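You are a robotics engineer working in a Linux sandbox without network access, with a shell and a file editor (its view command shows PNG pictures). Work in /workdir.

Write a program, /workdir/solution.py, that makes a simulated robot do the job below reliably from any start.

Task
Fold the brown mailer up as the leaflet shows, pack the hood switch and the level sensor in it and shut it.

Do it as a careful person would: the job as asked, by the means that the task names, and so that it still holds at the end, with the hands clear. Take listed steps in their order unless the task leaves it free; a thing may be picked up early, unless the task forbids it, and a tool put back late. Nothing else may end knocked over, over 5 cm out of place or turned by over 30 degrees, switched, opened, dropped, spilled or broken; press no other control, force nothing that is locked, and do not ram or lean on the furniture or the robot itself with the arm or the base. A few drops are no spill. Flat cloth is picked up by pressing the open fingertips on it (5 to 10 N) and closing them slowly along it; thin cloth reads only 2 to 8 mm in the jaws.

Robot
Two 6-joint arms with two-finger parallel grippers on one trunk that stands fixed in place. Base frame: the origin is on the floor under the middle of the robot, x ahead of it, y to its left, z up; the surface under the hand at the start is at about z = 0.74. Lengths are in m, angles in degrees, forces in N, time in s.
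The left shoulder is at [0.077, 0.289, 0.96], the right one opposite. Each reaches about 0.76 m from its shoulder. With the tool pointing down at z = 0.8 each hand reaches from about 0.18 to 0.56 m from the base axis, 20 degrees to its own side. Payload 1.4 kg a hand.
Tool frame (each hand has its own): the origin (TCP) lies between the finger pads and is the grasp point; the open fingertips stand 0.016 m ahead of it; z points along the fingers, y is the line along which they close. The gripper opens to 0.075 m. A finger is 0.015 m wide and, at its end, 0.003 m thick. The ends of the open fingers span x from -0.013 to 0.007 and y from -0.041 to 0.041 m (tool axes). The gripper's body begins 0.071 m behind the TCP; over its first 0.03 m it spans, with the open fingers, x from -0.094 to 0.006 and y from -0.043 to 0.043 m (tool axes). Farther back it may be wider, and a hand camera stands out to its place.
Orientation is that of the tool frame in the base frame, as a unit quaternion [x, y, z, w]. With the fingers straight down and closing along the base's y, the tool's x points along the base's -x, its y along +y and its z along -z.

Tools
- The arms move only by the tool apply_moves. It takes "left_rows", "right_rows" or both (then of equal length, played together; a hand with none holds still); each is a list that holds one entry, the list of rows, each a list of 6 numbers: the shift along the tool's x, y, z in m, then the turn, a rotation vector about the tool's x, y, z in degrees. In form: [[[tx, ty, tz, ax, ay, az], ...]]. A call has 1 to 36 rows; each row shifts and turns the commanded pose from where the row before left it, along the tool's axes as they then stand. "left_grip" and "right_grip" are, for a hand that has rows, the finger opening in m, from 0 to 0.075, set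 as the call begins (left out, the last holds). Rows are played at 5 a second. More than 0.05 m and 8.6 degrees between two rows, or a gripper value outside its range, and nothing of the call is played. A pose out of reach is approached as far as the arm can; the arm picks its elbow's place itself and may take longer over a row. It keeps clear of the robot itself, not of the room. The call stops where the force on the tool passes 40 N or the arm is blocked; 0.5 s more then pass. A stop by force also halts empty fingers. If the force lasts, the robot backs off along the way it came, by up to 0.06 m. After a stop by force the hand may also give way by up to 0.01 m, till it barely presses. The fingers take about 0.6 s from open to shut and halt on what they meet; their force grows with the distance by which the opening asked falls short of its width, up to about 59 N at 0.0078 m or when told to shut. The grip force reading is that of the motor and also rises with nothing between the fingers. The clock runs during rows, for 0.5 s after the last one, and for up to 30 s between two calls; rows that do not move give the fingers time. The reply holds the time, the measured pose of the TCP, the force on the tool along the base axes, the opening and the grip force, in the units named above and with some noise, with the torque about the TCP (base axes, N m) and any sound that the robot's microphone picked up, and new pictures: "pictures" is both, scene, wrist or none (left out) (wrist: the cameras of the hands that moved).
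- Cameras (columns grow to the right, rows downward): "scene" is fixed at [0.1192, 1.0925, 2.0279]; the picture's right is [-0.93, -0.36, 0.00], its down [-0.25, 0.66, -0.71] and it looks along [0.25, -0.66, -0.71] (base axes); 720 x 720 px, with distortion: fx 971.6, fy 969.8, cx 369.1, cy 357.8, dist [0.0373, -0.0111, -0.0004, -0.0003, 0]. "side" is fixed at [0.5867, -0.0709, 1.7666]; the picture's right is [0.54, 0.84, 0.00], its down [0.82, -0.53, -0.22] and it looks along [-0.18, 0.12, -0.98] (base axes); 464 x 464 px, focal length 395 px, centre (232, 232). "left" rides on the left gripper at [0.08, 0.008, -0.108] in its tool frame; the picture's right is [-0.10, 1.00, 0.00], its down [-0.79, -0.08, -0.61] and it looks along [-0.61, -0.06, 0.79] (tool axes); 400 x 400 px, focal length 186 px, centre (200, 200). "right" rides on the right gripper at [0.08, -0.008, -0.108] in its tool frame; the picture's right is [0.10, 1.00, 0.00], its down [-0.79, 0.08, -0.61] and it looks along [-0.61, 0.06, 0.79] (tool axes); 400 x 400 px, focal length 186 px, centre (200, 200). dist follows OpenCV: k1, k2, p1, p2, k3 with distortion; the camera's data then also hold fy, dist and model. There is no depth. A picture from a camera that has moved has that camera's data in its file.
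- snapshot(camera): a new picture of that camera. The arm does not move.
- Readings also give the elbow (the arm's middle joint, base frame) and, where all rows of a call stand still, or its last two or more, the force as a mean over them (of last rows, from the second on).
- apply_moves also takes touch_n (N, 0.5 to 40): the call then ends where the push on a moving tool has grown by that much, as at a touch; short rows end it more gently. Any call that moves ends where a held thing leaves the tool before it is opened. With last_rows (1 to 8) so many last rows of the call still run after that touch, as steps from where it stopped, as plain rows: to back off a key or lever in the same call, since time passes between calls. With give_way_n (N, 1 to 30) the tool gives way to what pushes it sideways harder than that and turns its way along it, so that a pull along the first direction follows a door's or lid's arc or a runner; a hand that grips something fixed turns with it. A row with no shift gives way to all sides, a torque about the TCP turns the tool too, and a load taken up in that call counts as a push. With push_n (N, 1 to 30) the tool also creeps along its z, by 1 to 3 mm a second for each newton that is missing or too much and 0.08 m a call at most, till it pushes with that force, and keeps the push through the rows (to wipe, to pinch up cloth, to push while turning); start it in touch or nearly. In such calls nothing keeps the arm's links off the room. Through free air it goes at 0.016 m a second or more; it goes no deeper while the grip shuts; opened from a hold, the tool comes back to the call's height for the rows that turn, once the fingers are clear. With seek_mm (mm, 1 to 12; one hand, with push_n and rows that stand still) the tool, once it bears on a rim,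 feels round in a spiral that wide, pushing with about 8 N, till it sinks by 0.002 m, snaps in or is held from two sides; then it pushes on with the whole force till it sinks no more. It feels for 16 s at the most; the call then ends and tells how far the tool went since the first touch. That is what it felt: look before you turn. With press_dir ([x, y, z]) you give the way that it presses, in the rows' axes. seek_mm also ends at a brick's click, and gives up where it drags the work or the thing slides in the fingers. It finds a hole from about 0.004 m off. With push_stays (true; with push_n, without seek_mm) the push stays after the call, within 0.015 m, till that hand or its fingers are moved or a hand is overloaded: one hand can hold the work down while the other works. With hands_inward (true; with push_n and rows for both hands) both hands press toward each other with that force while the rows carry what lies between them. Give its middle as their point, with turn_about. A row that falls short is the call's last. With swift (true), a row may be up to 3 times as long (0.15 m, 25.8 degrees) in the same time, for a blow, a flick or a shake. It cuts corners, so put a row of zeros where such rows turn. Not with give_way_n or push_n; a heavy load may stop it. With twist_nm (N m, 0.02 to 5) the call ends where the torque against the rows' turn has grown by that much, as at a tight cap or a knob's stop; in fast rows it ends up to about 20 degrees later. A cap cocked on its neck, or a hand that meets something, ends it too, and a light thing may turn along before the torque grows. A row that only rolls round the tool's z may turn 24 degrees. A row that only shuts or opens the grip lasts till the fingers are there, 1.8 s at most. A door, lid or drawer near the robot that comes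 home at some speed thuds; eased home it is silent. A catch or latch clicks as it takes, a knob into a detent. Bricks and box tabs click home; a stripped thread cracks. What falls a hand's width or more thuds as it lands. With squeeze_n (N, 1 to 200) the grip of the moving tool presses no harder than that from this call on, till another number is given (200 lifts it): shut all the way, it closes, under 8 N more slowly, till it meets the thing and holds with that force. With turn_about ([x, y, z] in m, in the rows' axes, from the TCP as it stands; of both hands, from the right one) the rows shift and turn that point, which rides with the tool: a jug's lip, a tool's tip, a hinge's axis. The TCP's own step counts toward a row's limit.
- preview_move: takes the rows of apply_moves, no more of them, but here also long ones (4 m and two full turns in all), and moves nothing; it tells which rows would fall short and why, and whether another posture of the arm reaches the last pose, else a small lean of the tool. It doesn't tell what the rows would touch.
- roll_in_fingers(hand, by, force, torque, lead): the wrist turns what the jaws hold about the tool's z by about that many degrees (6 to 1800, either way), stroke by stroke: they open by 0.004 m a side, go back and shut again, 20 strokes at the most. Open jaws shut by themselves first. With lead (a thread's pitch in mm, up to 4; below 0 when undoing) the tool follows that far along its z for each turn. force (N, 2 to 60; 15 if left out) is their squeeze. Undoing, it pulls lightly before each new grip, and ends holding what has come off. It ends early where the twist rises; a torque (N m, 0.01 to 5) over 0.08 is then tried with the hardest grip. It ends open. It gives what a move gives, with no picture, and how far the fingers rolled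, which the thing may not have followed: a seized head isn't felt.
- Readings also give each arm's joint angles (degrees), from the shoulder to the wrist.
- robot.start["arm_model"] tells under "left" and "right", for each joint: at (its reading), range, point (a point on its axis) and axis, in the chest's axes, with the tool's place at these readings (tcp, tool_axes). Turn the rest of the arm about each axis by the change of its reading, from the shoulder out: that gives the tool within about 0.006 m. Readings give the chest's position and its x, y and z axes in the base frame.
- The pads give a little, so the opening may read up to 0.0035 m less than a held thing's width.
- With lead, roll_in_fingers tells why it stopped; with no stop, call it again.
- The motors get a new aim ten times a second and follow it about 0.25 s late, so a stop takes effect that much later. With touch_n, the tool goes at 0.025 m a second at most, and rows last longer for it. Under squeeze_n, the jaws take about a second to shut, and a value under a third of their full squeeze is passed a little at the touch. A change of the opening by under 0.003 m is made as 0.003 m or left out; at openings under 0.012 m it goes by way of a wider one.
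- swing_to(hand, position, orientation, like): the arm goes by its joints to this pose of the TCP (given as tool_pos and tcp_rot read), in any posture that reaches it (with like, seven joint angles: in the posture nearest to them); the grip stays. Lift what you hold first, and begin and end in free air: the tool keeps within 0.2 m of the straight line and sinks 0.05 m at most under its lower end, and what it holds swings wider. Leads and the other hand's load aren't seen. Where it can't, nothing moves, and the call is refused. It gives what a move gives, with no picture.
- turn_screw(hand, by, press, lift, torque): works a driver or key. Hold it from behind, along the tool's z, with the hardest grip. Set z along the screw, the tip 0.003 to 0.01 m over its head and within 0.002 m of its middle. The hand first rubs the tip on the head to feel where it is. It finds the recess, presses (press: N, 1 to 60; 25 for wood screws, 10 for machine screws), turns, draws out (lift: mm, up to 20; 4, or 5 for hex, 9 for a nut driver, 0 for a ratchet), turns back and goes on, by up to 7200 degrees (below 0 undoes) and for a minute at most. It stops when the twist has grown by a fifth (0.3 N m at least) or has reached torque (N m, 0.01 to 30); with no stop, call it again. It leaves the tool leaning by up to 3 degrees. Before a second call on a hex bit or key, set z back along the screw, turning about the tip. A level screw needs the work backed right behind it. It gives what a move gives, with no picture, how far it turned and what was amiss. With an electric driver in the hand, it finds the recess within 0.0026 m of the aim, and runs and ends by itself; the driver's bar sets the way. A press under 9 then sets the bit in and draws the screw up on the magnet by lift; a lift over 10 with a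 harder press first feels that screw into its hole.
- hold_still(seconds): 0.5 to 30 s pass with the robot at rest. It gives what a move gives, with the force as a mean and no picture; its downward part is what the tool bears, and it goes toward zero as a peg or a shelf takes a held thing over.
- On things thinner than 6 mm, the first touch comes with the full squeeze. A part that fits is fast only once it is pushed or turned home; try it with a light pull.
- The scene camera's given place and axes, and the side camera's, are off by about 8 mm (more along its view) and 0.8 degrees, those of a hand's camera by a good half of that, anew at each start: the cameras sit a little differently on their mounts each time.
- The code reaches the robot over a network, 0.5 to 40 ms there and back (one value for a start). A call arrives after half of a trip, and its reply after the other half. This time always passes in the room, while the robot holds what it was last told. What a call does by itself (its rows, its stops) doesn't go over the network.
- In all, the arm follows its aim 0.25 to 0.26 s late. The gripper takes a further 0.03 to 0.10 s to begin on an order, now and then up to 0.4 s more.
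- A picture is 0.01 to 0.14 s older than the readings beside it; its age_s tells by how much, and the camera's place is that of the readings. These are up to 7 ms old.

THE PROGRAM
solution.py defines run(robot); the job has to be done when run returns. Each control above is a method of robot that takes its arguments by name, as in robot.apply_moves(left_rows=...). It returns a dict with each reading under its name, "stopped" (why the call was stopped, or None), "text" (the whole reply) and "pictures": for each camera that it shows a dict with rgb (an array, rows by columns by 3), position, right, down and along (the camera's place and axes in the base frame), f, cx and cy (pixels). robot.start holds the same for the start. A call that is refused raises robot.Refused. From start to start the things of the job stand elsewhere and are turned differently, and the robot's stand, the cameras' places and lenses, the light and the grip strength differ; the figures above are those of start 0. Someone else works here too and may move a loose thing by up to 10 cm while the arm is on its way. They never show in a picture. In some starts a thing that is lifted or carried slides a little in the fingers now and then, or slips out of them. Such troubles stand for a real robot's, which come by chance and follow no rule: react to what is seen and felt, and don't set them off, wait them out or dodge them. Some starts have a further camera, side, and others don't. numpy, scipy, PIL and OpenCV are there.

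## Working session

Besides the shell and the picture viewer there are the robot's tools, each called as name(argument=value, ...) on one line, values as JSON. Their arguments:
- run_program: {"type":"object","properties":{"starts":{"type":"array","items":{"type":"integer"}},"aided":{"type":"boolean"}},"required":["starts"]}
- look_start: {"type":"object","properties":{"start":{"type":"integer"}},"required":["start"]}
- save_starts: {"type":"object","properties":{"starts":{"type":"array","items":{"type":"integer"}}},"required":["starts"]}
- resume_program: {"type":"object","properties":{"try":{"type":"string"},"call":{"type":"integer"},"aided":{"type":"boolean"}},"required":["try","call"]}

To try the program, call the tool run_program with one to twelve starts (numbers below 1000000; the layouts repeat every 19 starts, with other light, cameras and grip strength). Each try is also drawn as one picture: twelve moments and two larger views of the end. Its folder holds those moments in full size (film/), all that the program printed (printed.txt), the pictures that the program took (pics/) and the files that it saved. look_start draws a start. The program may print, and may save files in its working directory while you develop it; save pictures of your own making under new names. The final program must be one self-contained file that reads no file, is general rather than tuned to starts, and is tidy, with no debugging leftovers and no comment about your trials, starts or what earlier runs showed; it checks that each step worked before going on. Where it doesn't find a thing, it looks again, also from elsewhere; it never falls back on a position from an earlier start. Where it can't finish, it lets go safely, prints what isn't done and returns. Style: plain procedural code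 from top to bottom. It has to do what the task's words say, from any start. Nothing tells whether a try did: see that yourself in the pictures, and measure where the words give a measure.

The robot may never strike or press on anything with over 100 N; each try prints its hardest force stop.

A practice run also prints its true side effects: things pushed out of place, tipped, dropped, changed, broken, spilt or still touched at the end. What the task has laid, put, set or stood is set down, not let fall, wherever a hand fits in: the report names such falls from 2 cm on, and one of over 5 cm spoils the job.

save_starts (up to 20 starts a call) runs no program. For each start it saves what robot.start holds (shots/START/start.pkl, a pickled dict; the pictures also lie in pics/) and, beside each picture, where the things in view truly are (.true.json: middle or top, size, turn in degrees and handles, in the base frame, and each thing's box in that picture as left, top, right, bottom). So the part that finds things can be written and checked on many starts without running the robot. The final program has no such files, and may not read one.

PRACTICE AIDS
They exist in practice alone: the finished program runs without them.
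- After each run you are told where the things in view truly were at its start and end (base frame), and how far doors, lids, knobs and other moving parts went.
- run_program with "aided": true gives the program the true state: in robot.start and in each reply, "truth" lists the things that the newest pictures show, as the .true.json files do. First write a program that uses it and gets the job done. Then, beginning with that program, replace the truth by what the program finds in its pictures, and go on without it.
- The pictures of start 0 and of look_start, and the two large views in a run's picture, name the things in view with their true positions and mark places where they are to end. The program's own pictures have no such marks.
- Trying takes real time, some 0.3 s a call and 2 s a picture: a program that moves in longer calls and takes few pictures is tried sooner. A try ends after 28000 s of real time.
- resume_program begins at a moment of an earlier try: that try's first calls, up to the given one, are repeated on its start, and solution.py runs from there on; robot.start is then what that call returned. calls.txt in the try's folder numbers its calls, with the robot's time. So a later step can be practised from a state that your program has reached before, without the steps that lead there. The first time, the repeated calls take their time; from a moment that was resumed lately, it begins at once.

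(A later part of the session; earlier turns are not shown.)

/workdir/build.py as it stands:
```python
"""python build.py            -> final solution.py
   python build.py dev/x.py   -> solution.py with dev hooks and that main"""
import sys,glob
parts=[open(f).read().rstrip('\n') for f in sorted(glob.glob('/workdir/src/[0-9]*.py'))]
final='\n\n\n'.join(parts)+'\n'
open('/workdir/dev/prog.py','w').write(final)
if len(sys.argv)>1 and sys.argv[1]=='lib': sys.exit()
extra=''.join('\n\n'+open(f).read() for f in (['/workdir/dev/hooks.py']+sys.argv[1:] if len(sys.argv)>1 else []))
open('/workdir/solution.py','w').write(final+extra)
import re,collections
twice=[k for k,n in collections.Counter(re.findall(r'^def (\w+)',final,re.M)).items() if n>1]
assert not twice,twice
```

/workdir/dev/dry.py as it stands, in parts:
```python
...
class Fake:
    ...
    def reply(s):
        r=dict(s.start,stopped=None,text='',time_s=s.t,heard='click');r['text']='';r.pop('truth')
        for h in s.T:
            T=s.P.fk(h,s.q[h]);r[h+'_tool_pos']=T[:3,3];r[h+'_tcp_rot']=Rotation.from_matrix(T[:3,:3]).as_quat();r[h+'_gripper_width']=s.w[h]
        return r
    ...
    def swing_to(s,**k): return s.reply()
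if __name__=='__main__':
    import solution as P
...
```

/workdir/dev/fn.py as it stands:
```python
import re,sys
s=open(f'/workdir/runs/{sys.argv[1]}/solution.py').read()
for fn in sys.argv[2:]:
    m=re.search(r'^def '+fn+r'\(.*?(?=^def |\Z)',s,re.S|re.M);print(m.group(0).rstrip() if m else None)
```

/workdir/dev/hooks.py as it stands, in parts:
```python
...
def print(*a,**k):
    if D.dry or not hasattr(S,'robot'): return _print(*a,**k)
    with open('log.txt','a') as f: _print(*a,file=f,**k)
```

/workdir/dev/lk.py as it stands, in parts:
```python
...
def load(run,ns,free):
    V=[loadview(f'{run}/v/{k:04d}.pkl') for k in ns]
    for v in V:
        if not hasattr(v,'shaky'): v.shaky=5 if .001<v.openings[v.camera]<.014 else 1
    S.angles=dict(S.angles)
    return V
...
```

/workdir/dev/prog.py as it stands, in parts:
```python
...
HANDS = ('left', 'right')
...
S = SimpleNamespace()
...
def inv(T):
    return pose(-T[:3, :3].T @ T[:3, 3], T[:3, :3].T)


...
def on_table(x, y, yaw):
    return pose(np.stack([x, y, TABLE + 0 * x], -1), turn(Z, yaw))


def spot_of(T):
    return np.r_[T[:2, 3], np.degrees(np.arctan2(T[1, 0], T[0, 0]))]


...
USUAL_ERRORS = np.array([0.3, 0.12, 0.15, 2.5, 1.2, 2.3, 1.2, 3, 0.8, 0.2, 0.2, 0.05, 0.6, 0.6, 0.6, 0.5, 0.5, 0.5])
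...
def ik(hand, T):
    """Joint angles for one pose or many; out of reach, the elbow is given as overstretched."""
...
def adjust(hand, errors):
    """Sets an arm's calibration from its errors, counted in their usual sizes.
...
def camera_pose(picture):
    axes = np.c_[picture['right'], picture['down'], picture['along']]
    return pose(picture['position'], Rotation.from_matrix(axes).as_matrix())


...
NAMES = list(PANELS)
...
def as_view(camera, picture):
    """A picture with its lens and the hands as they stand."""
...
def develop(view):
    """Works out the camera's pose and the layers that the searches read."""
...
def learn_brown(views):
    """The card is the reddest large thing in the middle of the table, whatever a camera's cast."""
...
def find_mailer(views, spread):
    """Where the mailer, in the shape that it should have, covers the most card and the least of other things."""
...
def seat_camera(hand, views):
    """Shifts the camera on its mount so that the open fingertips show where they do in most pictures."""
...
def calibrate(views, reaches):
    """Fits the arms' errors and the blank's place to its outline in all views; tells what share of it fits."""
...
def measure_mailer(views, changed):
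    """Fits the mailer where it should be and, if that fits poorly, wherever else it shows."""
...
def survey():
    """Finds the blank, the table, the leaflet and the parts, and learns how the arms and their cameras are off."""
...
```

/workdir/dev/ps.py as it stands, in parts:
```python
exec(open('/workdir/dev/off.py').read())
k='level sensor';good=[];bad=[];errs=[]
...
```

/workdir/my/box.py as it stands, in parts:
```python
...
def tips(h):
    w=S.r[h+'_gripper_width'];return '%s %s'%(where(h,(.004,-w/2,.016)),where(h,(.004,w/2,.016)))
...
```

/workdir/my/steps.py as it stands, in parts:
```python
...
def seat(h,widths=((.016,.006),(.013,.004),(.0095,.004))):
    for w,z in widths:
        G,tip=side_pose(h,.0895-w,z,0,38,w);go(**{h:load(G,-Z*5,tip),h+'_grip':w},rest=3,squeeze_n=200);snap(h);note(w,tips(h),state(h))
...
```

View /tmp/a136.png

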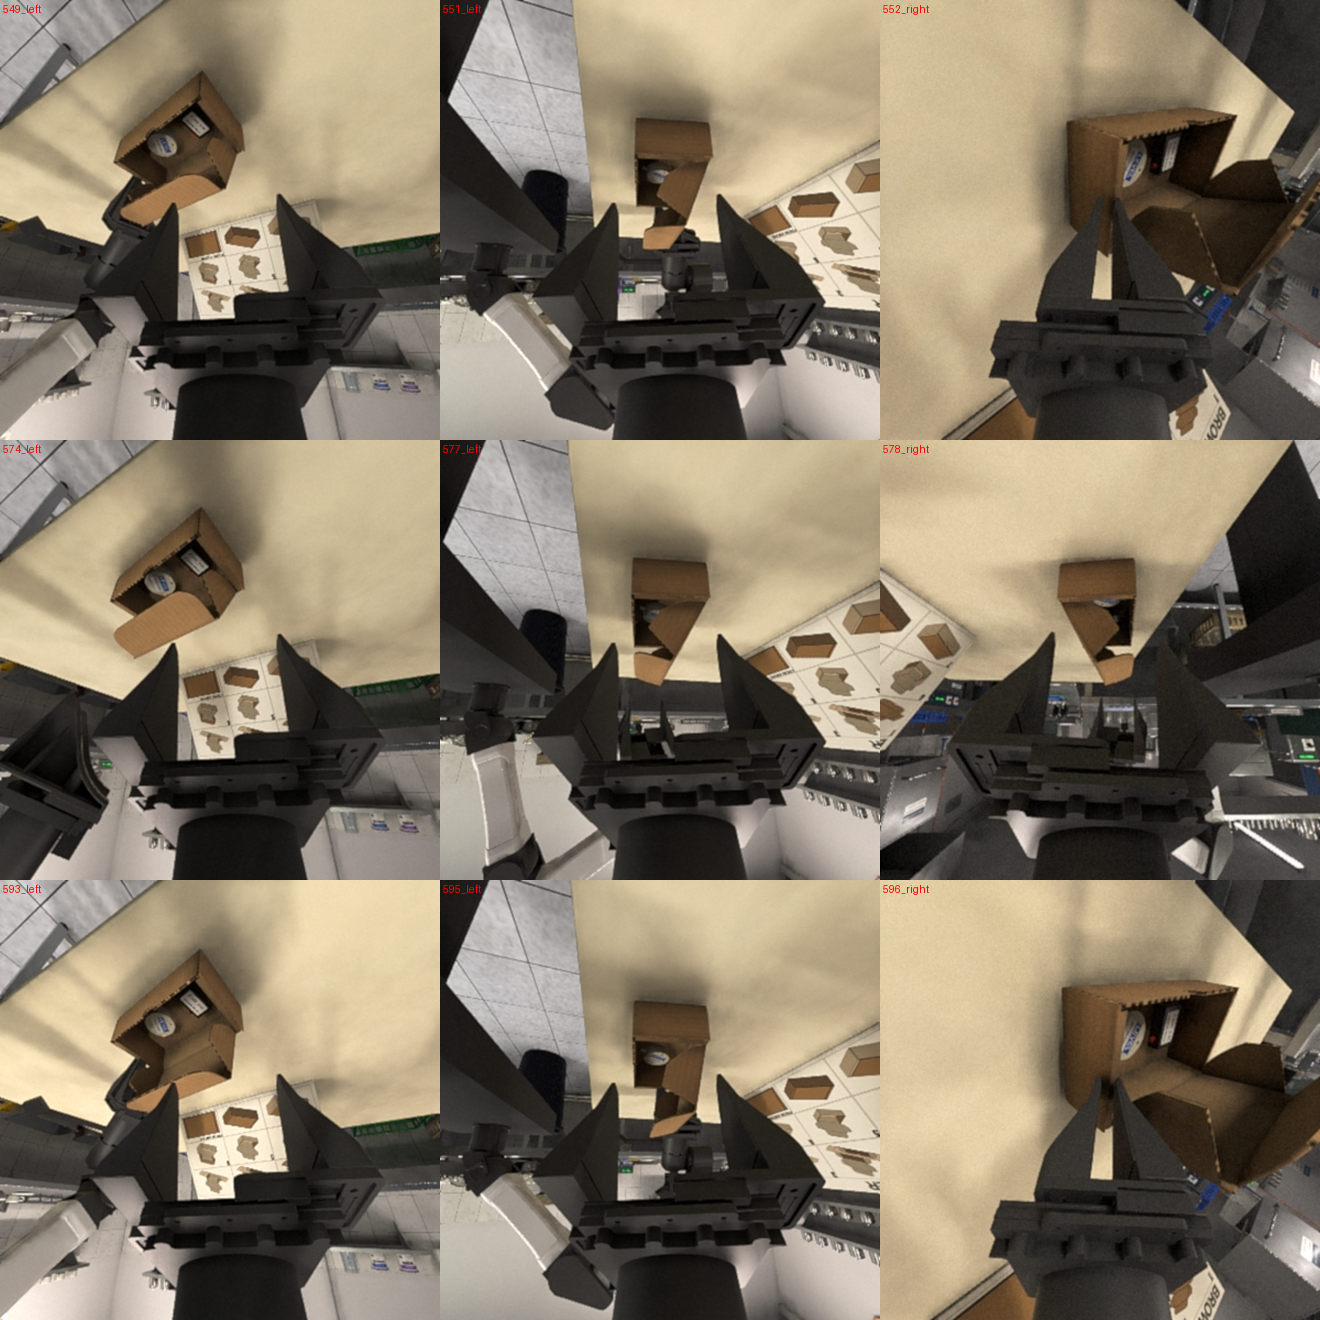

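```bash
cd /workdir && cat src/10_arm.py src/52_look.py; cat runs/123_start136/pics/549_left.json
```

```text
# ---------------------------------------------------------------- arms

# The left arm with its joints at STRAIGHT; the right arm is its mirror image.
STRAIGHT = np.radians([0, 0, 90, 0, 90, 0])
LINKS = np.array([[0.06, 0.3, 0.96], [0.02, 0, 0], [0, 0, 0.264], [0.245, 0, 0.06], [0.074, 0, 0], [0, 0, 0]])
AXES = (-Z, Y, Y, Y, Z, -X)
WRIST = np.array([-0.044, 0, -0.1663])
LIMITS = np.radians([[-148, -88, 28, -88, 2, -118], [173, 118, 175, 88, 178, 118]])
STIFFNESS = np.array([80, 80, 80, 10, 10, 10.0])
BACKLASH = np.radians([0.19, 0.09, 0.02, 0.07, 0.13, 0.09])
USUAL_ERRORS = np.array([0.3, 0.12, 0.15, 2.5, 1.2, 2.3, 1.2, 3, 0.8, 0.2, 0.2, 0.05, 0.6, 0.6, 0.6, 0.5, 0.5, 0.5])
PARK = {hand: pose([0.3, SIDE[hand] * 0.36, 0.97], DOWN) for hand in HANDS}


def mirrored(hand, T):
    m = np.array([1, SIDE[hand], 1, 1])
    return T * m * m[:, None]


def links(hand, q):
    """Frames of the six joints and of the tool."""
    frames = [np.eye(4)]
    for i in range(6):
        frames.append(frames[-1] @ pose(LINKS[i], turn(AXES[i], np.degrees(q[..., i] - STRAIGHT[i]))))
    frames.append(frames[-1] @ pose(R=turn(Y, 90)) @ pose(-WRIST))
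    return [mirrored(hand, T) for T in frames[1:]]


def fk(hand, q):
    return links(hand, q)[-1]


def jacobian(hand, q):
    frames = links(hand, q)
    axes = np.array([T[:3, :3] @ (a * [SIDE[hand], 1, SIDE[hand]]) for T, a in zip(frames, AXES)])
    arms = np.array([frames[-1][:3, 3] - T[:3, 3] for T in frames[:-1]])
    return np.c_[np.cross(axes, arms), axes].T


def ik(hand, T):
    """Joint angles for one pose or many; out of reach, the elbow is given as overstretched."""
    T = mirrored(hand, T)
    w = T[..., :3, 3] + T[..., :3, :3] @ WRIST - LINKS[0]
    bearing = np.arctan2(w[..., 1], w[..., 0])
    R = turn(Z, -np.degrees(bearing)) @ T[..., :3, :3]
    pitch = np.arctan2(-R[..., 2, 2], R[..., 0, 2])
    under = -np.sin(pitch)[..., None] * R[..., 0, :] - np.cos(pitch)[..., None] * R[..., 2, :]
    out = np.hypot(w[..., 0], w[..., 1]) - LINKS[1, 0] - LINKS[4, 0] * np.cos(pitch)
    up = w[..., 2] + LINKS[4, 0] * np.sin(pitch)
    far, upper, lower = np.hypot(out, up), LINKS[2, 2], np.linalg.norm(LINKS[3])
    rise = np.arccos(np.clip((upper ** 2 + far ** 2 - lower ** 2) / (2 * upper * far), -1, 1))
    fall = np.arccos(np.clip((lower ** 2 + far ** 2 - upper ** 2) / (2 * lower * far), -1, 1))
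    shoulder = np.arctan2(out, up) - rise
    elbow = np.arctan2(LINKS[3, 2], LINKS[3, 0]) + rise + fall - 10 * np.maximum(far - upper - lower, 0)
    return np.stack([-bearing, shoulder, elbow, pitch - shoulder - elbow + np.pi / 2,
                     np.arccos(np.clip(-R[..., 1, 2], -1, 1)), np.arctan2(under[..., 1], under[..., 0])], -1)


def spare(q):
    """Degrees that are left to the nearest joint stop; those of a stretching elbow are soon used up."""
    return np.degrees(np.minimum((q - LIMITS[0]) * [1, 1, 0.45, 1, 1, 1], LIMITS[1] - q).min(-1))


def trunk_room(points):
    """How far points keep from the shelf on the robot's trunk and from its shoulders."""
    x, y, z = np.moveaxis(points, -1, 0)
    return np.minimum(np.maximum(x - 0.165, z - 0.86), np.hypot(x - LINKS[0, 0], abs(y) - LINKS[0, 1]) - 0.08)


def burdens(q):
    """A measure of the torque that the arm's own weight puts on each joint."""
    frames = links('left', q)
    elbow, wrist, palm = frames[2][:3, 3], frames[3][:3, 3], tf(frames[-1], [-0.04, 0, -0.1])

    def lever(j, p):
        return np.cross(p - frames[j][:3, 3], frames[j][:3, :3] @ AXES[j])[2]

    return np.array([0, 0.9 * lever(1, elbow) + 0.8 * lever(1, wrist) + 1.2 * lever(1, palm),
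                     0.8 * lever(2, wrist) + 1.2 * lever(2, palm), 4 * lever(3, palm), 4 * lever(4, palm), 0])


def friction(q):
    """How far each joint trails its aim: the half width and the middle of its dead band."""
    burden = burdens(q)
    width = abs(burden) * [0, 1.25, 1, 1, 1, 0] + [0.44, 0.5, 0.6, 1.15, 1.03, 0.95]
    return np.radians(width), np.radians([0, -0.1 - 0.15 * burden[1], -0.18, 0, 0, 0])


def sag(q):
    return np.radians(burdens(q) * [0, 0.54, 0, 1.5, 1.4, 0])


def true_pose(hand, q):
    """Where the tool really is when its motors read q."""
    return S.stand[hand] @ fk(hand, q + S.offset[hand] + sag(q))


def reading_for(hand, T):
    """The motor angles, sag aside, that put the tool at one pose or many."""
    return ik(hand, inv(S.stand[hand]) @ T) - S.offset[hand]


def adjust(hand, errors):
    """Sets an arm's calibration from its errors, counted in their usual sizes.

    The readings make up for an offset of the wrist's pitch by a fixed shift.
    """
    offset, shift, tilt, seat, aim = np.split(errors * USUAL_ERRORS, [6, 9, 12, 15])
    side = np.array([1, SIDE[hand], 1])
    shift = (shift + offset[3] * np.array([4.2, -0.4, -0.65]) + [-1, 1.8, -0.4]) * side / 1000
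    tilt = from_vector(np.radians(tilt + [-0.13 * SIDE[hand], -1, 0]))
    S.errors[hand] = errors
    S.offset[hand] = np.radians(offset + [0, 0.5, -0.1, 0, 0, 0])
    S.stand[hand] = tool_at(LINKS[0] * side + shift, tilt, LINKS[0] * side)
    S.mount[hand] = tool_at(TIP + seat / 1000, from_vector(np.radians(aim))) @ S.seat[hand]


def read_pose(reply, hand):
    return pose(reply[hand + '_tool_pos'], Rotation.from_quat(reply[hand + '_tcp_rot']).as_matrix())


def camera_pose(picture):
    axes = np.c_[picture['right'], picture['down'], picture['along']]
    return pose(picture['position'], Rotation.from_matrix(axes).as_matrix())


def take(reply):
    S.reply = reply
    S.clicks += 'click' in str(reply.get('heard'))
    for hand in HANDS:
        S.read[hand] = ik(hand, read_pose(reply, hand))
        S.lag[hand] = ik(hand, S.command[hand]) - S.read[hand]
        width, middle = friction(S.read[hand])
        S.slack[hand] = -BACKLASH * np.clip((S.lag[hand] - middle) / width, -1, 1)


def begin(robot):
    S.robot, S.clicks, S.holds = robot, 0, dict.fromkeys(HANDS)
    S.read, S.lag, S.slack, S.errors, S.offset, S.stand, S.mount = ({} for _ in range(7))
    S.command = {hand: read_pose(robot.start, hand) for hand in HANDS}
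    S.load = {hand: np.zeros(6) for hand in HANDS}
    S.tips = {hand: [] for hand in HANDS}
    S.seat = {hand: inv(S.command[hand]) @ camera_pose(robot.start['pictures'][hand]) for hand in HANDS}
    for hand in HANDS:
        adjust(hand, 0 * USUAL_ERRORS)
    take(robot.start)


def joints(hand):
    return S.read[hand] + S.slack[hand]


def tool(hand):
    return true_pose(hand, joints(hand))


def opening(hand):
    return S.reply[hand + '_gripper_width']


def row(A, B):
    e = gap(inv(A) @ B, np.eye(4))
    return np.r_[e[:3], np.degrees(e[3:])].tolist()


def play(plan, **options):
    """Commands these poses, one a row. A stop drops the commands of both hands, so they are given anew."""
    stops = 0
    while any(plan.values()):
        n = max(map(len, plan.values()))
        whole = {hand: plan.get(hand) or [S.command[hand]] for hand in HANDS}
        whole = {hand: way + way[-1:] * (n - len(way)) for hand, way in whole.items()}
        rows = {hand + '_rows': [list(map(row, [S.command[hand]] + whole[hand], whole[hand][:36]))] for hand in plan}
        try:
            reply, options = S.robot.apply_moves(**rows, **options), {}
        except S.robot.Refused as refusal:
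            raise Trouble(str(refusal))
        stopped, short = reply['stopped'], 'out of reach' in reply['text']
        for hand in HANDS if stopped else plan:
            S.command[hand] = read_pose(reply, hand) if stopped or short else whole[hand][:36][-1]
        take(reply)
        stops += bool(stopped)
        if short or stops > 5 or (stopped and 'left the tool' not in stopped):
            S.load = {hand: np.zeros(6) for hand in HANDS}
            raise Trouble(stopped or 'a pose was out of reach')
        if stopped:
            done = min(int(stopped.split('row ')[1].split()[0]), n) - 1 if 'row ' in stopped else 0
            plan = {hand: between(S.command[hand], way[done]) + way[done + 1:] for hand, way in whole.items()}
        else:
            plan = {hand: whole[hand][36:] for hand in plan}


def aims(hand, way, step, angle):
    """Commands that take the soft arm along the way, a list of poses or of (pose, wrench)."""
    q, bore = joints(hand), S.load[hand]
    width, middle = friction(q)
    heading = np.clip((S.lag[hand] - middle - jacobian(hand, q).T @ bore / STIFFNESS) / width, -1, 1)
    here, commands = tool(hand), [S.command[hand]]
    for place in way:
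        there, wrench = place if isinstance(place, tuple) else (place, np.zeros(6))
        poses = between(here, there, step, angle, np.linalg.norm(wrench - bore) / 3)
        for i, T in enumerate(poses):
            wanted = reading_for(hand, T)
            change = wanted - sag(wanted) - q
            q = q + change
            if spare(q) < -12 or abs(change).max() > 1:
                raise Trouble('the %s hand cannot reach a pose' % hand)
            heading += np.clip(abs(change) / 0.002, 0, 1) * (np.sign(change) - heading)
            width, middle = friction(q)
            strain = jacobian(hand, q).T @ (bore + (wrench - bore) * (i + 1) / len(poses)) / STIFFNESS
            aim = fk(hand, np.clip(q + middle + (width + BACKLASH) * heading + strain, *LIMITS))
            aim[0, 3] += max(0, 0.003 - trunk_room(tf(aim, HAND)).min())
            commands += between(commands[-1], aim)
        here, bore = there, wrench
    S.load[hand] = bore
    return commands[1:]


def move(ways, step=0.04, angle=8, rest=0, width=None, squeeze=None):
    """Moves the hands along their ways; rest is the number of still rows at the end."""
    plan = {hand: aims(hand, way, step, angle) for hand, way in ways.items()}
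    options = {} if width is None else {hand + '_grip': width for hand in plan}
    if squeeze:
        options['squeeze_n'] = squeeze
    play({hand: commands + commands[-1:] * rest for hand, commands in plan.items()}, **options)


def park(hand):
    if np.linalg.norm(gap(tool(hand), PARK[hand])[:3]) > 0.03:
        move({hand: [PARK[hand]]})


def restate(hand):
    """Rows are steps from the commanded pose, which is unknown once one has fallen short; this sets it anew."""
    T = S.command[hand]
    try:
        take(S.robot.swing_to(hand=hand, position=T[:3, 3].tolist(), like=list(S.reply[hand + '_joint angles']),
                              orientation=Rotation.from_matrix(T[:3, :3]).as_quat().tolist()))
    except S.robot.Refused as refusal:
        raise Trouble(str(refusal))


def grip(hand, width=0, rows=2, squeeze=200):
    play({hand: [S.command[hand]] * rows}, squeeze_n=squeeze, **{hand + '_grip': width})


def let_go(hand, width, rows=2):
    """Takes the load off the arm and opens the fingers where they stand."""
    T = fk(hand, S.read[hand] + friction(joints(hand))[1])
    S.load[hand] = np.zeros(6)
    play({hand: between(S.command[hand], T) + [T] * rows}, squeeze_n=200, **{hand + '_grip': min(width, 0.075)})


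def wait(seconds):
    take(S.robot.hold_still(seconds=seconds))
# ---------------------------------------------------------------- looking

def watch_pose(hand, from_front=False):
    """Beside the mailer or at its front; where that is hard to reach, squarer to the robot and nearer to it."""
    G = (poke(hand, [-0.04, SIDE[hand] * 0.115, 0.21], 150, 20, 14) if from_front
         else poke(hand, [-0.02, SIDE[hand] * 0.17, 0.16], 100, 5, 35))
    to_middle = gap(on_table(0.38, 0.0, 0), S.M)
    options = [moved(S.M, to_middle * share) @ G for share in (0, 0.25, 0.5, 0.75, 1)]
    return inv(S.M) @ max(options, key=lambda T: min(ease(hand, T), 6))


def views_of(free, twice):
    """Pictures of both hands, the free ones from beside the mailer and, if asked, from its front too."""
    views = []
    for from_front in (True, False)[not twice:]:
        if free:
            move({hand: [S.M @ watch_pose(hand, from_front)] for hand in free}, rest=2, width=0.075, squeeze=200)
        views += [snap(hand) for hand in (free if from_front else HANDS)]
    return views


def look(*free, changed=()):
    """Measures the mailer's place and its hinges, above all those that were just changed."""
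    expected = S.M, S.angles
    if measure_mailer(views_of(free, bool(changed)), changed) < 0.55:
        S.M, S.angles = expected
        if measure_mailer(views_of(free, True), changed) < 0.45:
            S.M, S.angles = expected
            raise Trouble('the mailer does not look as it should')


def expect(name, least):
    if S.angles[name] < least:
        raise Trouble('the hinge "%s" stands at only %.0f degrees' % (name, S.angles[name]))


def measure_mailer(views, changed):
    """Fits the mailer where it should be and, if that fits poorly, wherever else it shows."""
    expected, fits = (S.M, S.angles), []
    for spread in (None, (0.03, 0.03, 12), (0.15, 0.15, 40)):
        S.M, S.angles = expected
        views = [develop(view) for view in views]
        if spread:
            S.M = find_mailer(views, spread)
        fit(views, dict.fromkeys(changed, 10), (16, 11, 8, 5))
        for name in changed:
            S.angles = scan(views, name)
        share = fit(views, {}, (8, 5, 3, 3))
        fits.append((agreement(views, S.angles), share, S.M, S.angles))
        if share > 0.72:
            break
    _, share, S.M, S.angles = max(fits, key=lambda found: found[0])
    return share


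def aimed(hand, x, y, z, inward, forward):
    return pose([x, SIDE[hand] * y, z], turn(Z, -SIDE[hand] * inward) @ turn(Y, -forward) @ DOWN)


def tour(stations):
    """Pictures of both hands from each pair of poses."""
    views = []
    for poses in stations:
        move({hand: [T] for hand, T in zip(HANDS, poses)}, rest=2, width=0.075, squeeze=200)
        views += [snap(hand) for hand in HANDS]
    return views


def overview(stations=((0.26, 0.2, 0.98, 0, 0), (0.32, 0.16, 1.04, 0, 25), (0.31, 0.36, 1.0, -20, 18))):
    return tour([[aimed(hand, *station) for hand in HANDS] for station in stations])


def other_overview():
    return overview(((0.33, 0.3, 1.0, 40, 10), (0.4, 0.2, 1.02, 20, 25)))


def survey():
    """Finds the blank, the table, the leaflet and the parts, and learns how the arms and their cameras are off."""
    S.brown, S.angles, S.fixed, views = {}, dict.fromkeys(NAMES, 0.0), {'base'}, []
    for look_about in (overview, other_overview):
        views = learn_brown(views + look_about())
        for hand in HANDS:
            adjust(hand, 0 * USUAL_ERRORS)
            seat_camera(hand, views)
        S.M = on_table(0.36, 0.0, 0)
        S.M = find_mailer([develop(view) for view in views[:4] + views[6:]], (0.2, 0.3, 70))
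        share = calibrate(views, (45, 35, 25, 18, 12, 8, 5, 3))
        S.table = find_table([develop(view) for view in views])
        S.leaflet, plain = find_leaflet(views)
        if share > 0.7 and plain > 1.5:
            S.part = {name: plainest(name, views)[1] for name in PARTS}
            return
    raise Trouble('the mailer and its leaflet were not found')


def calibrate_close():
    """Calibrates again in postures like those of the work."""
    stations = []
    for u, v, z, *angles in ((0.02, 0.16, 0.11, 110, 0, 10), (0, 0.17, 0.14, 90, 0, 38),
                             (-0.04, 0.14, 0.1, 135, 28, 38), (-0.06, 0.13, 0.13, 180, 28, 5),
                             (-0.02, 0.12, 0.11, 210, 10, 35)):
        options = [[S.M @ poke(hand, [u + ahead, SIDE[hand] * v, z], *angles) for hand in HANDS]
                   for ahead in (0, 0.04, 0.08)]
        stations += [poses for poses in options if min(map(ease, HANDS, poses)) > 15][:1]
    views = tour(stations)
    for hand in HANDS:
        seat_camera(hand, views)
    if calibrate(views, (20, 12, 8, 5, 3, 3)) < 0.7:
        raise Trouble('the flat mailer does not show clearly')
{"position": [0.2371, 0.1146, 1.0313], "right": [0.4515, 0.8919, 0.024], "down": [0.4229, -0.2377, 0.8745], "along": [0.7856, -0.3847, -0.4846], "f": 186.5, "cx": 200.0, "cy": 200.0, "age_s": 0.053}
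```

```bash
cd /workdir && cat dev/hooks.py; python dev/fn.py snap solve measure_mailer 2>&1 | head -120
```

```text
# ================================================================ development hooks
import pickle,os,time
D=SimpleNamespace(n=0,truth={},views=0,log=[],dry=False)
TRUE={'front':'front wall','back':'back wall','lid':'lid','tuck':'tuck flap'}
CENTRE={'base':(0,0),'front':(-76.3,0),'back':(76.7,0),'lid':(151.4,0),'tuck':(222.8,0)}
for _h,_s in SIDE.items():
    TRUE.update({_h+' front ear':_h+' front ear',_h+' back ear':_h+' back ear',_h+' wing':_h+' lid wing',_h+' outer':_h+' outer wall',_h+' top':_h+' wall top',_h+' inner':_h+' inner wall'})
    CENTRE.update({_h+' front ear':(-75,106.1*_s),_h+' back ear':(75,106.1*_s),_h+' outer':(0,116*_s),_h+' top':(0,146.8*_s),_h+' inner':(0,176.8*_s),_h+' wing':(151.8,96.6*_s)})
def learn(r):
    if 'truth' in r and r['truth']: D.truth.update({t['name'].replace('brown mailer ',''):dict(t,n=D.n) for t in r['truth']})
class Proxy:
    def __init__(s,robot): s._r=robot;s.start=robot.start;s.Refused=robot.Refused;learn(robot.start)
    def __getattr__(s,k):
        f=getattr(s._r,k)
        def call(**kw):
            try: r=f(**kw)
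            finally: D.n+=1
            learn(r)
            if r.get('stopped') and 'left the tool' not in r['stopped']: print('#%d STOP'%D.n,r['stopped'][:110])
            if 'out of reach' in r['text']: print('#%d SHORT'%D.n,[l[:260] for l in r['text'].split('\n') if 'out of reach' in l],r['left_joint angles'],r['right_joint angles'])
            return r
        return call
def short(k): return ''.join(w[0] for w in k.split()) if ' ' in k else {'front':'F','back':'B'}.get(k,k)
def truth_state(truth=None):
    truth=truth or D.truth;n=max(t['n'] for k,t in truth.items() if k in TRUE.values());A={k:truth[v]['now'] for k,v in TRUE.items() if v in truth};P=[];Q=[]
    A['base']=truth['brown mailer'].get('tilt',0) if truth.get('brown mailer',{}).get('n')==n else 0
    for k,v in dict(TRUE,base='brown mailer').items():
        if v in truth and truth[v]['n']==n: P.append(tf(panel(k,A),np.r_[CENTRE[k],1.4]/1000)[:2]);Q.append(truth[v]['centre'][:2])
    P=np.array(P);Q=np.array(Q);p=P-P.mean(0);q=Q-Q.mean(0)
    a=np.degrees(np.arctan2((p[:,0]*q[:,1]-p[:,1]*q[:,0]).sum(),(p*q).sum()))
    return on_table(*(Q.mean(0)-turn(Z,a)[:2,:2]@P.mean(0)),a),A
_snap=snap
def snap(camera):
    v=_snap(camera)
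    if not D.dry:
        os.makedirs('v',exist_ok=True);v.n=D.n
        d=dict(vars(v),truth=dict(D.truth),S={k:getattr(S,k,None) for k in('offset','mount','stand','seat','errors','M','angles','brown','fixed')});d['rgb']=cv2.imencode('.png',v.rgb)[1]
        pickle.dump(d,open('v/%04d.pkl'%D.n,'wb'))
    return v
def checkpoint(name):
    if D.dry: return
    os.makedirs('st',exist_ok=True);d={k:v for k,v in vars(S).items() if k!='robot'};d['reply']={k:v for k,v in S.reply.items() if k not in('pictures','truth')}
    pickle.dump((d,D.n,D.truth),open('st/%s.pkl'%name,'wb'))
def restore(robot,f):
    d,D.n,D.truth=pickle.load(open('/workdir/runs/'+f,'rb'));vars(S).update(d);S.robot=Proxy(robot)
_print=print
def print(*a,**k):
    if D.dry or not hasattr(S,'robot'): return _print(*a,**k)
    with open('log.txt','a') as f: _print(*a,file=f,**k)
Traceback (most recent call last):
  File "/workdir/dev/fn.py", line 2, in <module>
    s=open(f'/workdir/runs/{sys.argv[1]}/solution.py').read()
      ~~~~^^^^^^^^^^^^^^^^^^^^^^^^^^^^^^^^^^^^^^^^^^^^
FileNotFoundError: [Errno 2] No such file or directory: '/workdir/runs/snap/solution.py'
```

```bash
cd /workdir && python dev/fn.py 123_start136 snap develop solve fit; for s in 136 142; do echo; ls runs/123_start$s/pics | grep png | head -50 | sed 's/.png//;s/_left/l/;s/_right/r/' | tr '\n' ' '; echo; ls runs/124_start$s/v | head -50 | sed 's/.pkl//' | tr '\n' ' '; done; grep -v '^  ' runs/124_start142/log.txt | cut -c1-110
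```

```text
def snap(camera):
    return as_view(camera, S.robot.snapshot(camera=camera)['pictures'][camera])
def develop(view):
    """Works out the camera's pose and the layers that the searches read."""
    view.pose, view.gone = hand_in(view, view.camera) @ S.mount[view.camera], np.zeros(6)
    free = np.full(view.rgb.shape[:2], 9, np.float32)
    for hand, count in ((OTHER[view.camera], 8), (view.camera, 6)):
        blocks = [tf(hand_in(view, hand), corners) for corners in hand_blocks(view.openings[hand])[:count]]
        depths = [tf(inv(view.pose), corners)[:, 2].min() for corners in blocks]
        for k in np.argsort(depths)[::-1]:
            if hand == view.camera or depths[k] > 0.02:
                cv2.fillConvexPoly(free, cv2.convexHull(np.int32(pixels(view, blocks[k]))), depths[k])
    view.free = cv2.erode(free, np.ones((7, 7)))
    view.clear = np.float32(view.free > 8)
    red, green, blue = cv2.split(cv2.GaussianBlur(np.float32(view.rgb), (0, 0), 0.7) + 5)
    brown = S.brown.get(view.camera, 0.5)
    view.hue, view.light = np.log(red / blue), np.log((red + green + blue) / 3)
    view.card = np.clip((0.16 - abs(np.minimum(view.hue - brown, (view.hue - brown) / 3))) / 0.08, -view.clear, 1)
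    view.pale = np.float32(blue * np.exp(brown) - red)
    return view
def solve(views, parts, gone, scale):
    """Robust step of unknowns, counted in their own doubts, that have gone so far already.

    Each view gives (slopes, offsets, weights, leverage). Its camera may be slightly off, and is set right.
    """
    plays = [loose(view.pose[:3, 3], 0.0005, 0.09) * view.shaky for view in views]
    slopes, offset, weight = [np.concatenate([part[k] for part in parts]) for k in range(3)]
    slopes = np.c_[slopes, block_diag(*[-part[3] @ own for part, own in zip(parts, plays)])]
    so_far, step = np.concatenate([gone] + [view.gone for view in views]), np.zeros(slopes.shape[1])
    for width in scale * np.array([4, 3, 2, 1.5, 1, 1]):
        pull = slopes.T * weight / (width ** 2 + (offset - slopes @ step) ** 2) / 4
        step = np.linalg.solve(pull @ slopes + np.eye(len(step)), pull @ offset - so_far)
    for view, own, change in zip(views, plays, step[len(gone):].reshape(-1, 6)):
        view.pose, view.gone = moved(np.eye(4), own @ change) @ view.pose, view.gone + change
    return step[:len(gone)], (abs(offset - slopes @ step) < 1.5) & (weight > 0.05)
def fit(views, doubts, reaches):
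    """Fits the mailer's place and hinges to its edges, within these doubts; tells what share of them fits."""
    sizes = np.r_[0.01, 0.01, 3, [doubts.get(name, 0.4 if name in S.fixed else 3) for name in NAMES]]
    gone = np.zeros(len(sizes))
    for reach in reaches:
        frames, parts, used = frames_of(S.M, S.angles), [], []
        swings = [twists(tf(T, point), T[:3, :3] @ axis) for (point, axis), T in zip(HINGES.values(), frames)]
        moves = np.hstack([loose(S.M[:3, 3], 1, 1)[:, [0, 1, 5]]] + swings) * sizes
        for view in views:
            edges = outline(view, frames)
            if len(edges.panel):
                offset, weight, leverage = measure(view, edges, reach)
                follows = np.c_[np.ones((len(offset), 3)), HANGS[edges.panel]]
                parts.append((leverage @ moves * follows, offset, weight, leverage))
                used.append(view)
        if not used:
            return 0
        step, fits = solve(used, parts, gone, reach / 6)
        gone += step
        S.M = on_table(*(spot_of(S.M) + (step * sizes)[:3]))
        S.angles = {name: S.angles[name] + change for name, change in zip(NAMES, (step * sizes)[3:])}
    return fits.mean()

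000l 000r 000_scene 000_side 002l 003r 005l 006r 009l 010r 014l 016l 027l 030r 032r 042r 045l 046r 053l 054r 062l 063r 071l 072r 074l 075r 077l 078r 081l 082r 084l 085r 087l 088r 103l 104r 106l 107r 121r 123l 124r 136l 137r 139l 140r 154r 156l 157r 170r 172l 
0002 0003 0005 0006 0008 0009 0012 0014 0015 0017 0019 0021 0026 0029 0031 0032 0034 0036 0038 0043 0045 0046 0052 0053 0059 0060 0062 0063 0065 0066 0068 0069 0071 0072 0074 0075 0086 0087 0089 0090 0100 0101 0103 0104 0115 0116 0118 0119 0130 0132 
000l 000r 000_scene 000_side 002l 003r 005l 006r 009l 010r 013l 015l 020l 022l 033l 036r 039l 040r 047l 048r 056l 057r 059l 060r 063l 064r 066l 067r 069l 071r 073l 074r 089l 090r 092l 093r 107l 109l 110r 124l 126l 127r 130l 131r 138l 139r 142l 143r 157l 159l 
0002 0003 0005 0006 0008 0009 0011 0013 0014 0016 0018 0020 0021 0023 0024 0026 0028 0030 0035 0038 0040 0041 0047 0048 0050 0051 0053 0054 0056 0057 0059 0060 0062 0063 0074 0075 0077 0078 0089 0091 0092 0103 0105 0106 0108 0109 0116 0117 0119 0120 -- survey 0
-- asideh 9
-- asidel 35
-- out 38
#41 48s  0.99 [463 -87 -14] e[-3 1 0.1]
#48 62s  0.99 [363 -90 -3] e[-2 1 0.1]
-- backl 63
#78 105s lbe 0.98 [363 -91 -3] e[-2 1 -0.1] lbe=18/18
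#92 132s B 0.95 [359 -90 -5] e[-2 1 -0.2]
#106 165s B,lw 0.91 [361 -97 -3] e[-2 1 -0.2] lbe=-6/-5 lw=-14/-14 rbe=-12/-13
-- frontl 106
#109 168s  0.85 [361 -97 -4] e[-2 1 -0.2]
#117 177s  0.86 [348 -103 -11] e[-1 1 -0.2] B=82/83 lid=5/6 lt=-0/-4 li=-0/-5
#120 180s base 0.85 [349 -105 -11] e[-3 2 -0.2] base=21/22 B=74/75 rbe=-8/-9
#135 214s F 0.82 [348 -108 -11] e[-3 1 -0.3] base=0/0 F=84/85 B=90/89 lid=-0/-0 lfe=-10/-10 rfe=-11/-12
-- earsl 135
#140 222s  0.80 [422 -47 -1] e[-2 0 -0.2]
#150 246s lfe 0.82 [421 -48 -1] e[-2 2 -0.3] F=80/80 lfe=89/91
#160 270s lbe 0.85 [421 -49 -1] e[-2 2 -0.1] lbe=97/89
-- earsr 160
#166 276s  0.84 [421 -49 -1] e[-2 2 -0.1] lbe=97/90
#174 288s  0.84 [422 60 0] e[-2 3 -0.1] lw=-4/-2
#184 311s rfe 0.89 [420 64 0] e[-2 1 -0.2] rfe=93/92
#194 335s rbe 0.89 [421 64 1] e[-1 1 -0.2] rbe=98/94
-- sider 194
#198 338s  0.88 [420 65 -0] e[-1 1 -0.3] B=89/88 rbe=98/93
#208 358s F 0.89 [420 65 0] e[-2 2 -0.3] F=87/87
#214 370s  0.89 [415 67 0] e[-3 2 -0.3] B=87/86 ro=10/9 rt=6/7 ri=5/6
#238 407s rt 0.88 [415 70 -0] e[-1 1 -0.2] B=91/91 rt=93/89
-- sidel 238
#244 414s  0.84 [415 69 -0] e[-2 1 -0.3] lw=-10/-8 rfe=89/90 rbe=89/89 ro=90/89 ri=87/89
#252 425s  0.83 [429 -48 -1] e[-3 1 -0.5]
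#258 436s  0.83 [427 -52 -2] e[-1 1 -0.2] lo=8/5 lt=5/7 li=4/6
#283 475s lt 0.79 [427 -54 -3] e[-1 1 -0.6] lt=90/85
-- packh 283
#300 500s  0.84 [428 -53 -3] e[-3 1 0.3]
#304 506s  0.79 [428 -53 -3] e[-3 2 0.0] tuck=-0/-6
#310 516s  0.94 [429 -55 -3] e[-3 -1 -0.3] tuck=-0/-5
labels 264 0.032
-- packl 310
#322 530s  0.84 [429 -55 -3] e[-3 1 -0.6] tuck=-0/-4 rw=-0/-5
#326 536s  0.84 [429 -55 -3] e[-4 1 -0.4] lw=-10/-14 rw=-0/-5
#332 547s  0.89 [429 -55 -3] e[-3 1 -0.1] tuck=-0/-4 lw=-10/-14 rw=-0/-5
labels 773 -0.004
-- tuckl 332
#335 551s  0.84 [429 -55 -3] e[-2 1 -0.1] tuck=-0/-6
#343 561s  0.83 [423 -7 8] e[-2 2 -0.5] tuck=-0/-8
#355 577s tuck 0.83 [416 -4 9] e[-2 2 -0.4] tuck=26/24
#370 598s tuck 0.83 [415 -5 9] e[-2 3 -0.4] tuck=60/59
-- wingl 370
#375 605s  0.83 [417 -7 8] e[-2 3 -0.4]
#387 621s lw 0.86 [414 -9 9] e[-2 2 -0.5] lw=23/23
#408 649s lw 0.82 [413 -10 9] e[-2 2 -0.2] lw=91/88
-- wingr 408
#414 655s  0.83 [413 -10 9] e[-2 2 -0.1]
#422 668s  0.83 [399 37 -12] e[-5 2 0.1]
#434 684s rw 0.87 [396 36 -14] e[-2 0 -0.1] rw=24/25
#454 710s rw 0.85 [397 36 -14] e[-4 1 -0.0] rw=90/90
-- lidr 454
#460 720s  0.87 [398 35 -13] e[-3 -0 -0.2]
#475 743s lid 0.82 [397 32 -14] e[-2 -0 -0.1] lid=23/24 lt=94/90 li=85/89
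#516 790s lid 0.82 [397 29 -14] e[-3 1 -0.2] lid=91/86
The mailer is folded, packed and shut.
```

```bash
cd /workdir && python dev/fn.py 123_start136 as_view hand_in learn_brown && cat > dev/cal.py <<'E'
exec(open('/workdir/dev/off.py').read())
import json
def pics(run):
    out=[]
    for f in sorted(glob.glob(f'/workdir/runs/{run}/pics/*.png'),key=lambda f:(int(f.split('/')[-1].split('_')[0]),f)):
        n,c=f.split('/')[-1][:-4].split('_')
        if c in HANDS: out.append((int(n),c,dict(json.load(open(f[:-3]+'json')),rgb=cv2.imread(f)[...,::-1].copy())))
    return out
def setup(run,dev):
    global P,SEAT
    P=pics(run);st=pickle.load(open(f'/workdir/runs/{dev}/st/survey.pkl','rb'))[0];vars(S).update(st);SEAT={h:st['seat'][h].copy() for h in HANDS}
def view(n):
    i=[p[0] for p in P].index(n);n,c,pic=P[i];o=min([p for p in P if p[1]!=c],key=lambda p:abs(p[0]-n-(.3 if c=='left' else -.3)))
    for h,p in((c,pic),(o[1],o[2])): S.read[h]=ik(h,camera_pose(p)@inv(SEAT[h]));S.slack[h]=np.zeros(6);S.reply[h+'_gripper_width']=.075
    v=as_view(c,pic);v.n=n;return v
def cal(first,second):
    S.brown,S.angles,S.fixed={},dict.fromkeys(NAMES,0.0),{'base'}
    vs=learn_brown([view(n) for n in first])
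    for h in HANDS: adjust(h,0*USUAL_ERRORS);seat_camera(h,vs)
    S.M=on_table(.36,0.,0);S.M=find_mailer([develop(v) for v in vs[:4]],(0.2,0.3,70));print('share',calibrate(vs,(45,35,25,18,12,8,5,3)),spot_of(S.M))
    for h in HANDS: print(h,S.errors[h].round(1),len(S.tips[h]),S.seat[h][:3,3]*1000)
    vs=[view(n) for n in second];S.M=find_mailer([develop(v) for v in vs[:4]],(.15,.15,40));measure_mailer(vs[:4],())
    for h in HANDS: seat_camera(h,vs)
    print('share',calibrate(vs,(20,12,8,5,3,3)),spot_of(S.M))
    for h in HANDS: print(h,S.errors[h].round(1),len(S.tips[h]),S.seat[h][:3,3]*1000)
if __name__=='__main__':
  for s,second in((136,[74,75,77,78,81,82,84,85,87,88]),(142,[59,60,63,64,66,67,69,71,73,74])):
    setup('123_start%d'%s,'124_start%d'%s);cal([2,3,5,6,9,10],second);pickle.dump({k:v for k,v in vars(S).items()},open('/tmp/cal%d.pkl'%s,'wb'))
    st=pickle.load(open(glob.glob(f'/workdir/runs/124_start{s}/st/back*.pkl')[0],'rb'))[0];print('dev')
    for h in HANDS: print(h,st['errors'][h].round(1),len(st['tips'][h]),st['seat'][h][:3,3]*1000)
E
python dev/cal.py
```

```text
def as_view(camera, picture):
    """A picture with its lens and the hands as they stand."""
    return SimpleNamespace(
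        camera=camera, rgb=picture['rgb'], pose=camera_pose(picture),
        focal=np.array([picture['f'], picture.get('fy') or picture['f']]),
        centre=np.array([picture['cx'], picture['cy']]) - 0.5,
        joints={hand: joints(hand) for hand in HANDS},
        openings={hand: opening(hand) for hand in HANDS}, shaky=5 if S.holds.get(camera) else 1)
def hand_in(view, hand):
    return true_pose(hand, view.joints[hand])
def learn_brown(views):
    """The card is the reddest large thing in the middle of the table, whatever a camera's cast."""
    middle = table_grid(np.arange(0.2, 0.6, 0.005), np.arange(-0.3, 0.3, 0.005))
    for camera in {view.camera for view in views}:
        hues = np.ravel([sample(develop(view).hue, pixels(view, middle), np.nan)
                         for view in views if view.camera == camera])
        brown = np.nanpercentile(np.r_[hues, 0.5], 94)
        S.brown[camera] = float(np.median(np.r_[hues[abs(hues - brown) < 0.1], brown]))
    return [develop(view) for view in views]
share 0.9883817427385893 [  0.434   0.026 -21.728]
left [ 0.3 -1.  -0.9  0.  -1.   0.5 -0.7  0.4  1.7 -0.8 -1.1 -0.1  0.3 -0.1 -1.3 -0.9  0.4 -0. ] 2 [  80.969    5.75  -106.158]
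right [-1.4  0.3 -0.2 -1.7 -0.8  0.8  0.7  0.4 -0.3 -0.2  1.  -0.2 -0.2  0.1  0.5  0.8  0.2  0.1] 3 [  80.581  -13.14  -108.46 ]
share 0.8560824742268042 [ 0.343  0.085 -8.247]
left [ 0.  -0.3 -0.  -0.2 -0.8  0.6 -0.   0.5 -0.  -0.3 -1.3 -0.   0.5  0.6  0.1 -0.4  0.5 -0.5] 7 [  85.812    3.603 -113.566]
right [-0.1 -0.5 -0.4 -1.6 -0.5  0.6  0.   0.5  0.8 -0.  -1.5 -0.  -0.7 -0.9  0.1  0.4  0.2  0.7] 6 [  80.56   -13.138 -108.459]
dev
left [-0.5 -0.3 -0.3 -0.1 -0.7  0.6  0.2  0.2  0.5 -0.8 -1.3  0.1 -0.1  0.3  0.3  0.1  0.2 -0.3] 6 [  86.272    3.575 -114.442]
right [ 0.1 -0.7 -0.6 -1.5 -0.5  0.7 -0.2  0.2  1.4 -0.3 -1.9  0.  -1.3 -0.2 -0.1  0.5  0.4  0.3] 6 [  80.719  -13.236 -108.672]
share 0.9799635701275046 [  0.463  -0.085 -13.394]
left [ 0.3 -0.1 -0.1  0.1  0.  -0.7 -0.1  0.4  0.2  0.5 -0.8 -0.1  0.   0.1 -0.2  0.1 -0.8  0.1] 3 [  77.39    12.153 -105.041]
right [ 0.1 -0.1 -0.2 -0.1 -0.   1.5  0.1  0.3  0.3 -0.4  0.4  0.  -0.1  0.  -0.1  0.6  1.   0.3] 1 [  86.303  -11.541 -111.602]
share 0.9552931252636019 [ 0.361 -0.09  -2.683]
left [ 0.3 -0.2  0.4 -0.1 -0.  -0.9  0.1  0.1  0.3  0.6 -0.5 -0.1 -0.3  0.9  0.2 -0.2 -0.7 -0.4] 6 [  77.557   12.193 -105.799]
right [ 0.7 -0.2 -0.1 -0.   0.2  1.6 -0.1  0.1  0.1  0.4  0.8  0.1  0.5 -0.2 -0.3  0.5  0.6  0.5] 5 [  86.303  -11.541 -111.687]
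dev
left [-0.1  0.2  0.5 -0.1 -0.1 -0.9  0.1  0.   0.   0.4 -0.2  0.  -0.4  0.5  0.3 -0.1 -0.4 -0.1] 5 [  77.508   12.202 -105.784]
right [ 0.2  0.3 -0.1 -0.1  0.1  1.5 -0.1  0.   0.3 -0.   1.1  0.   0.5 -0.4 -0.6  0.7  1.   0.6] 4 [  86.223  -11.583 -111.52 ]
```

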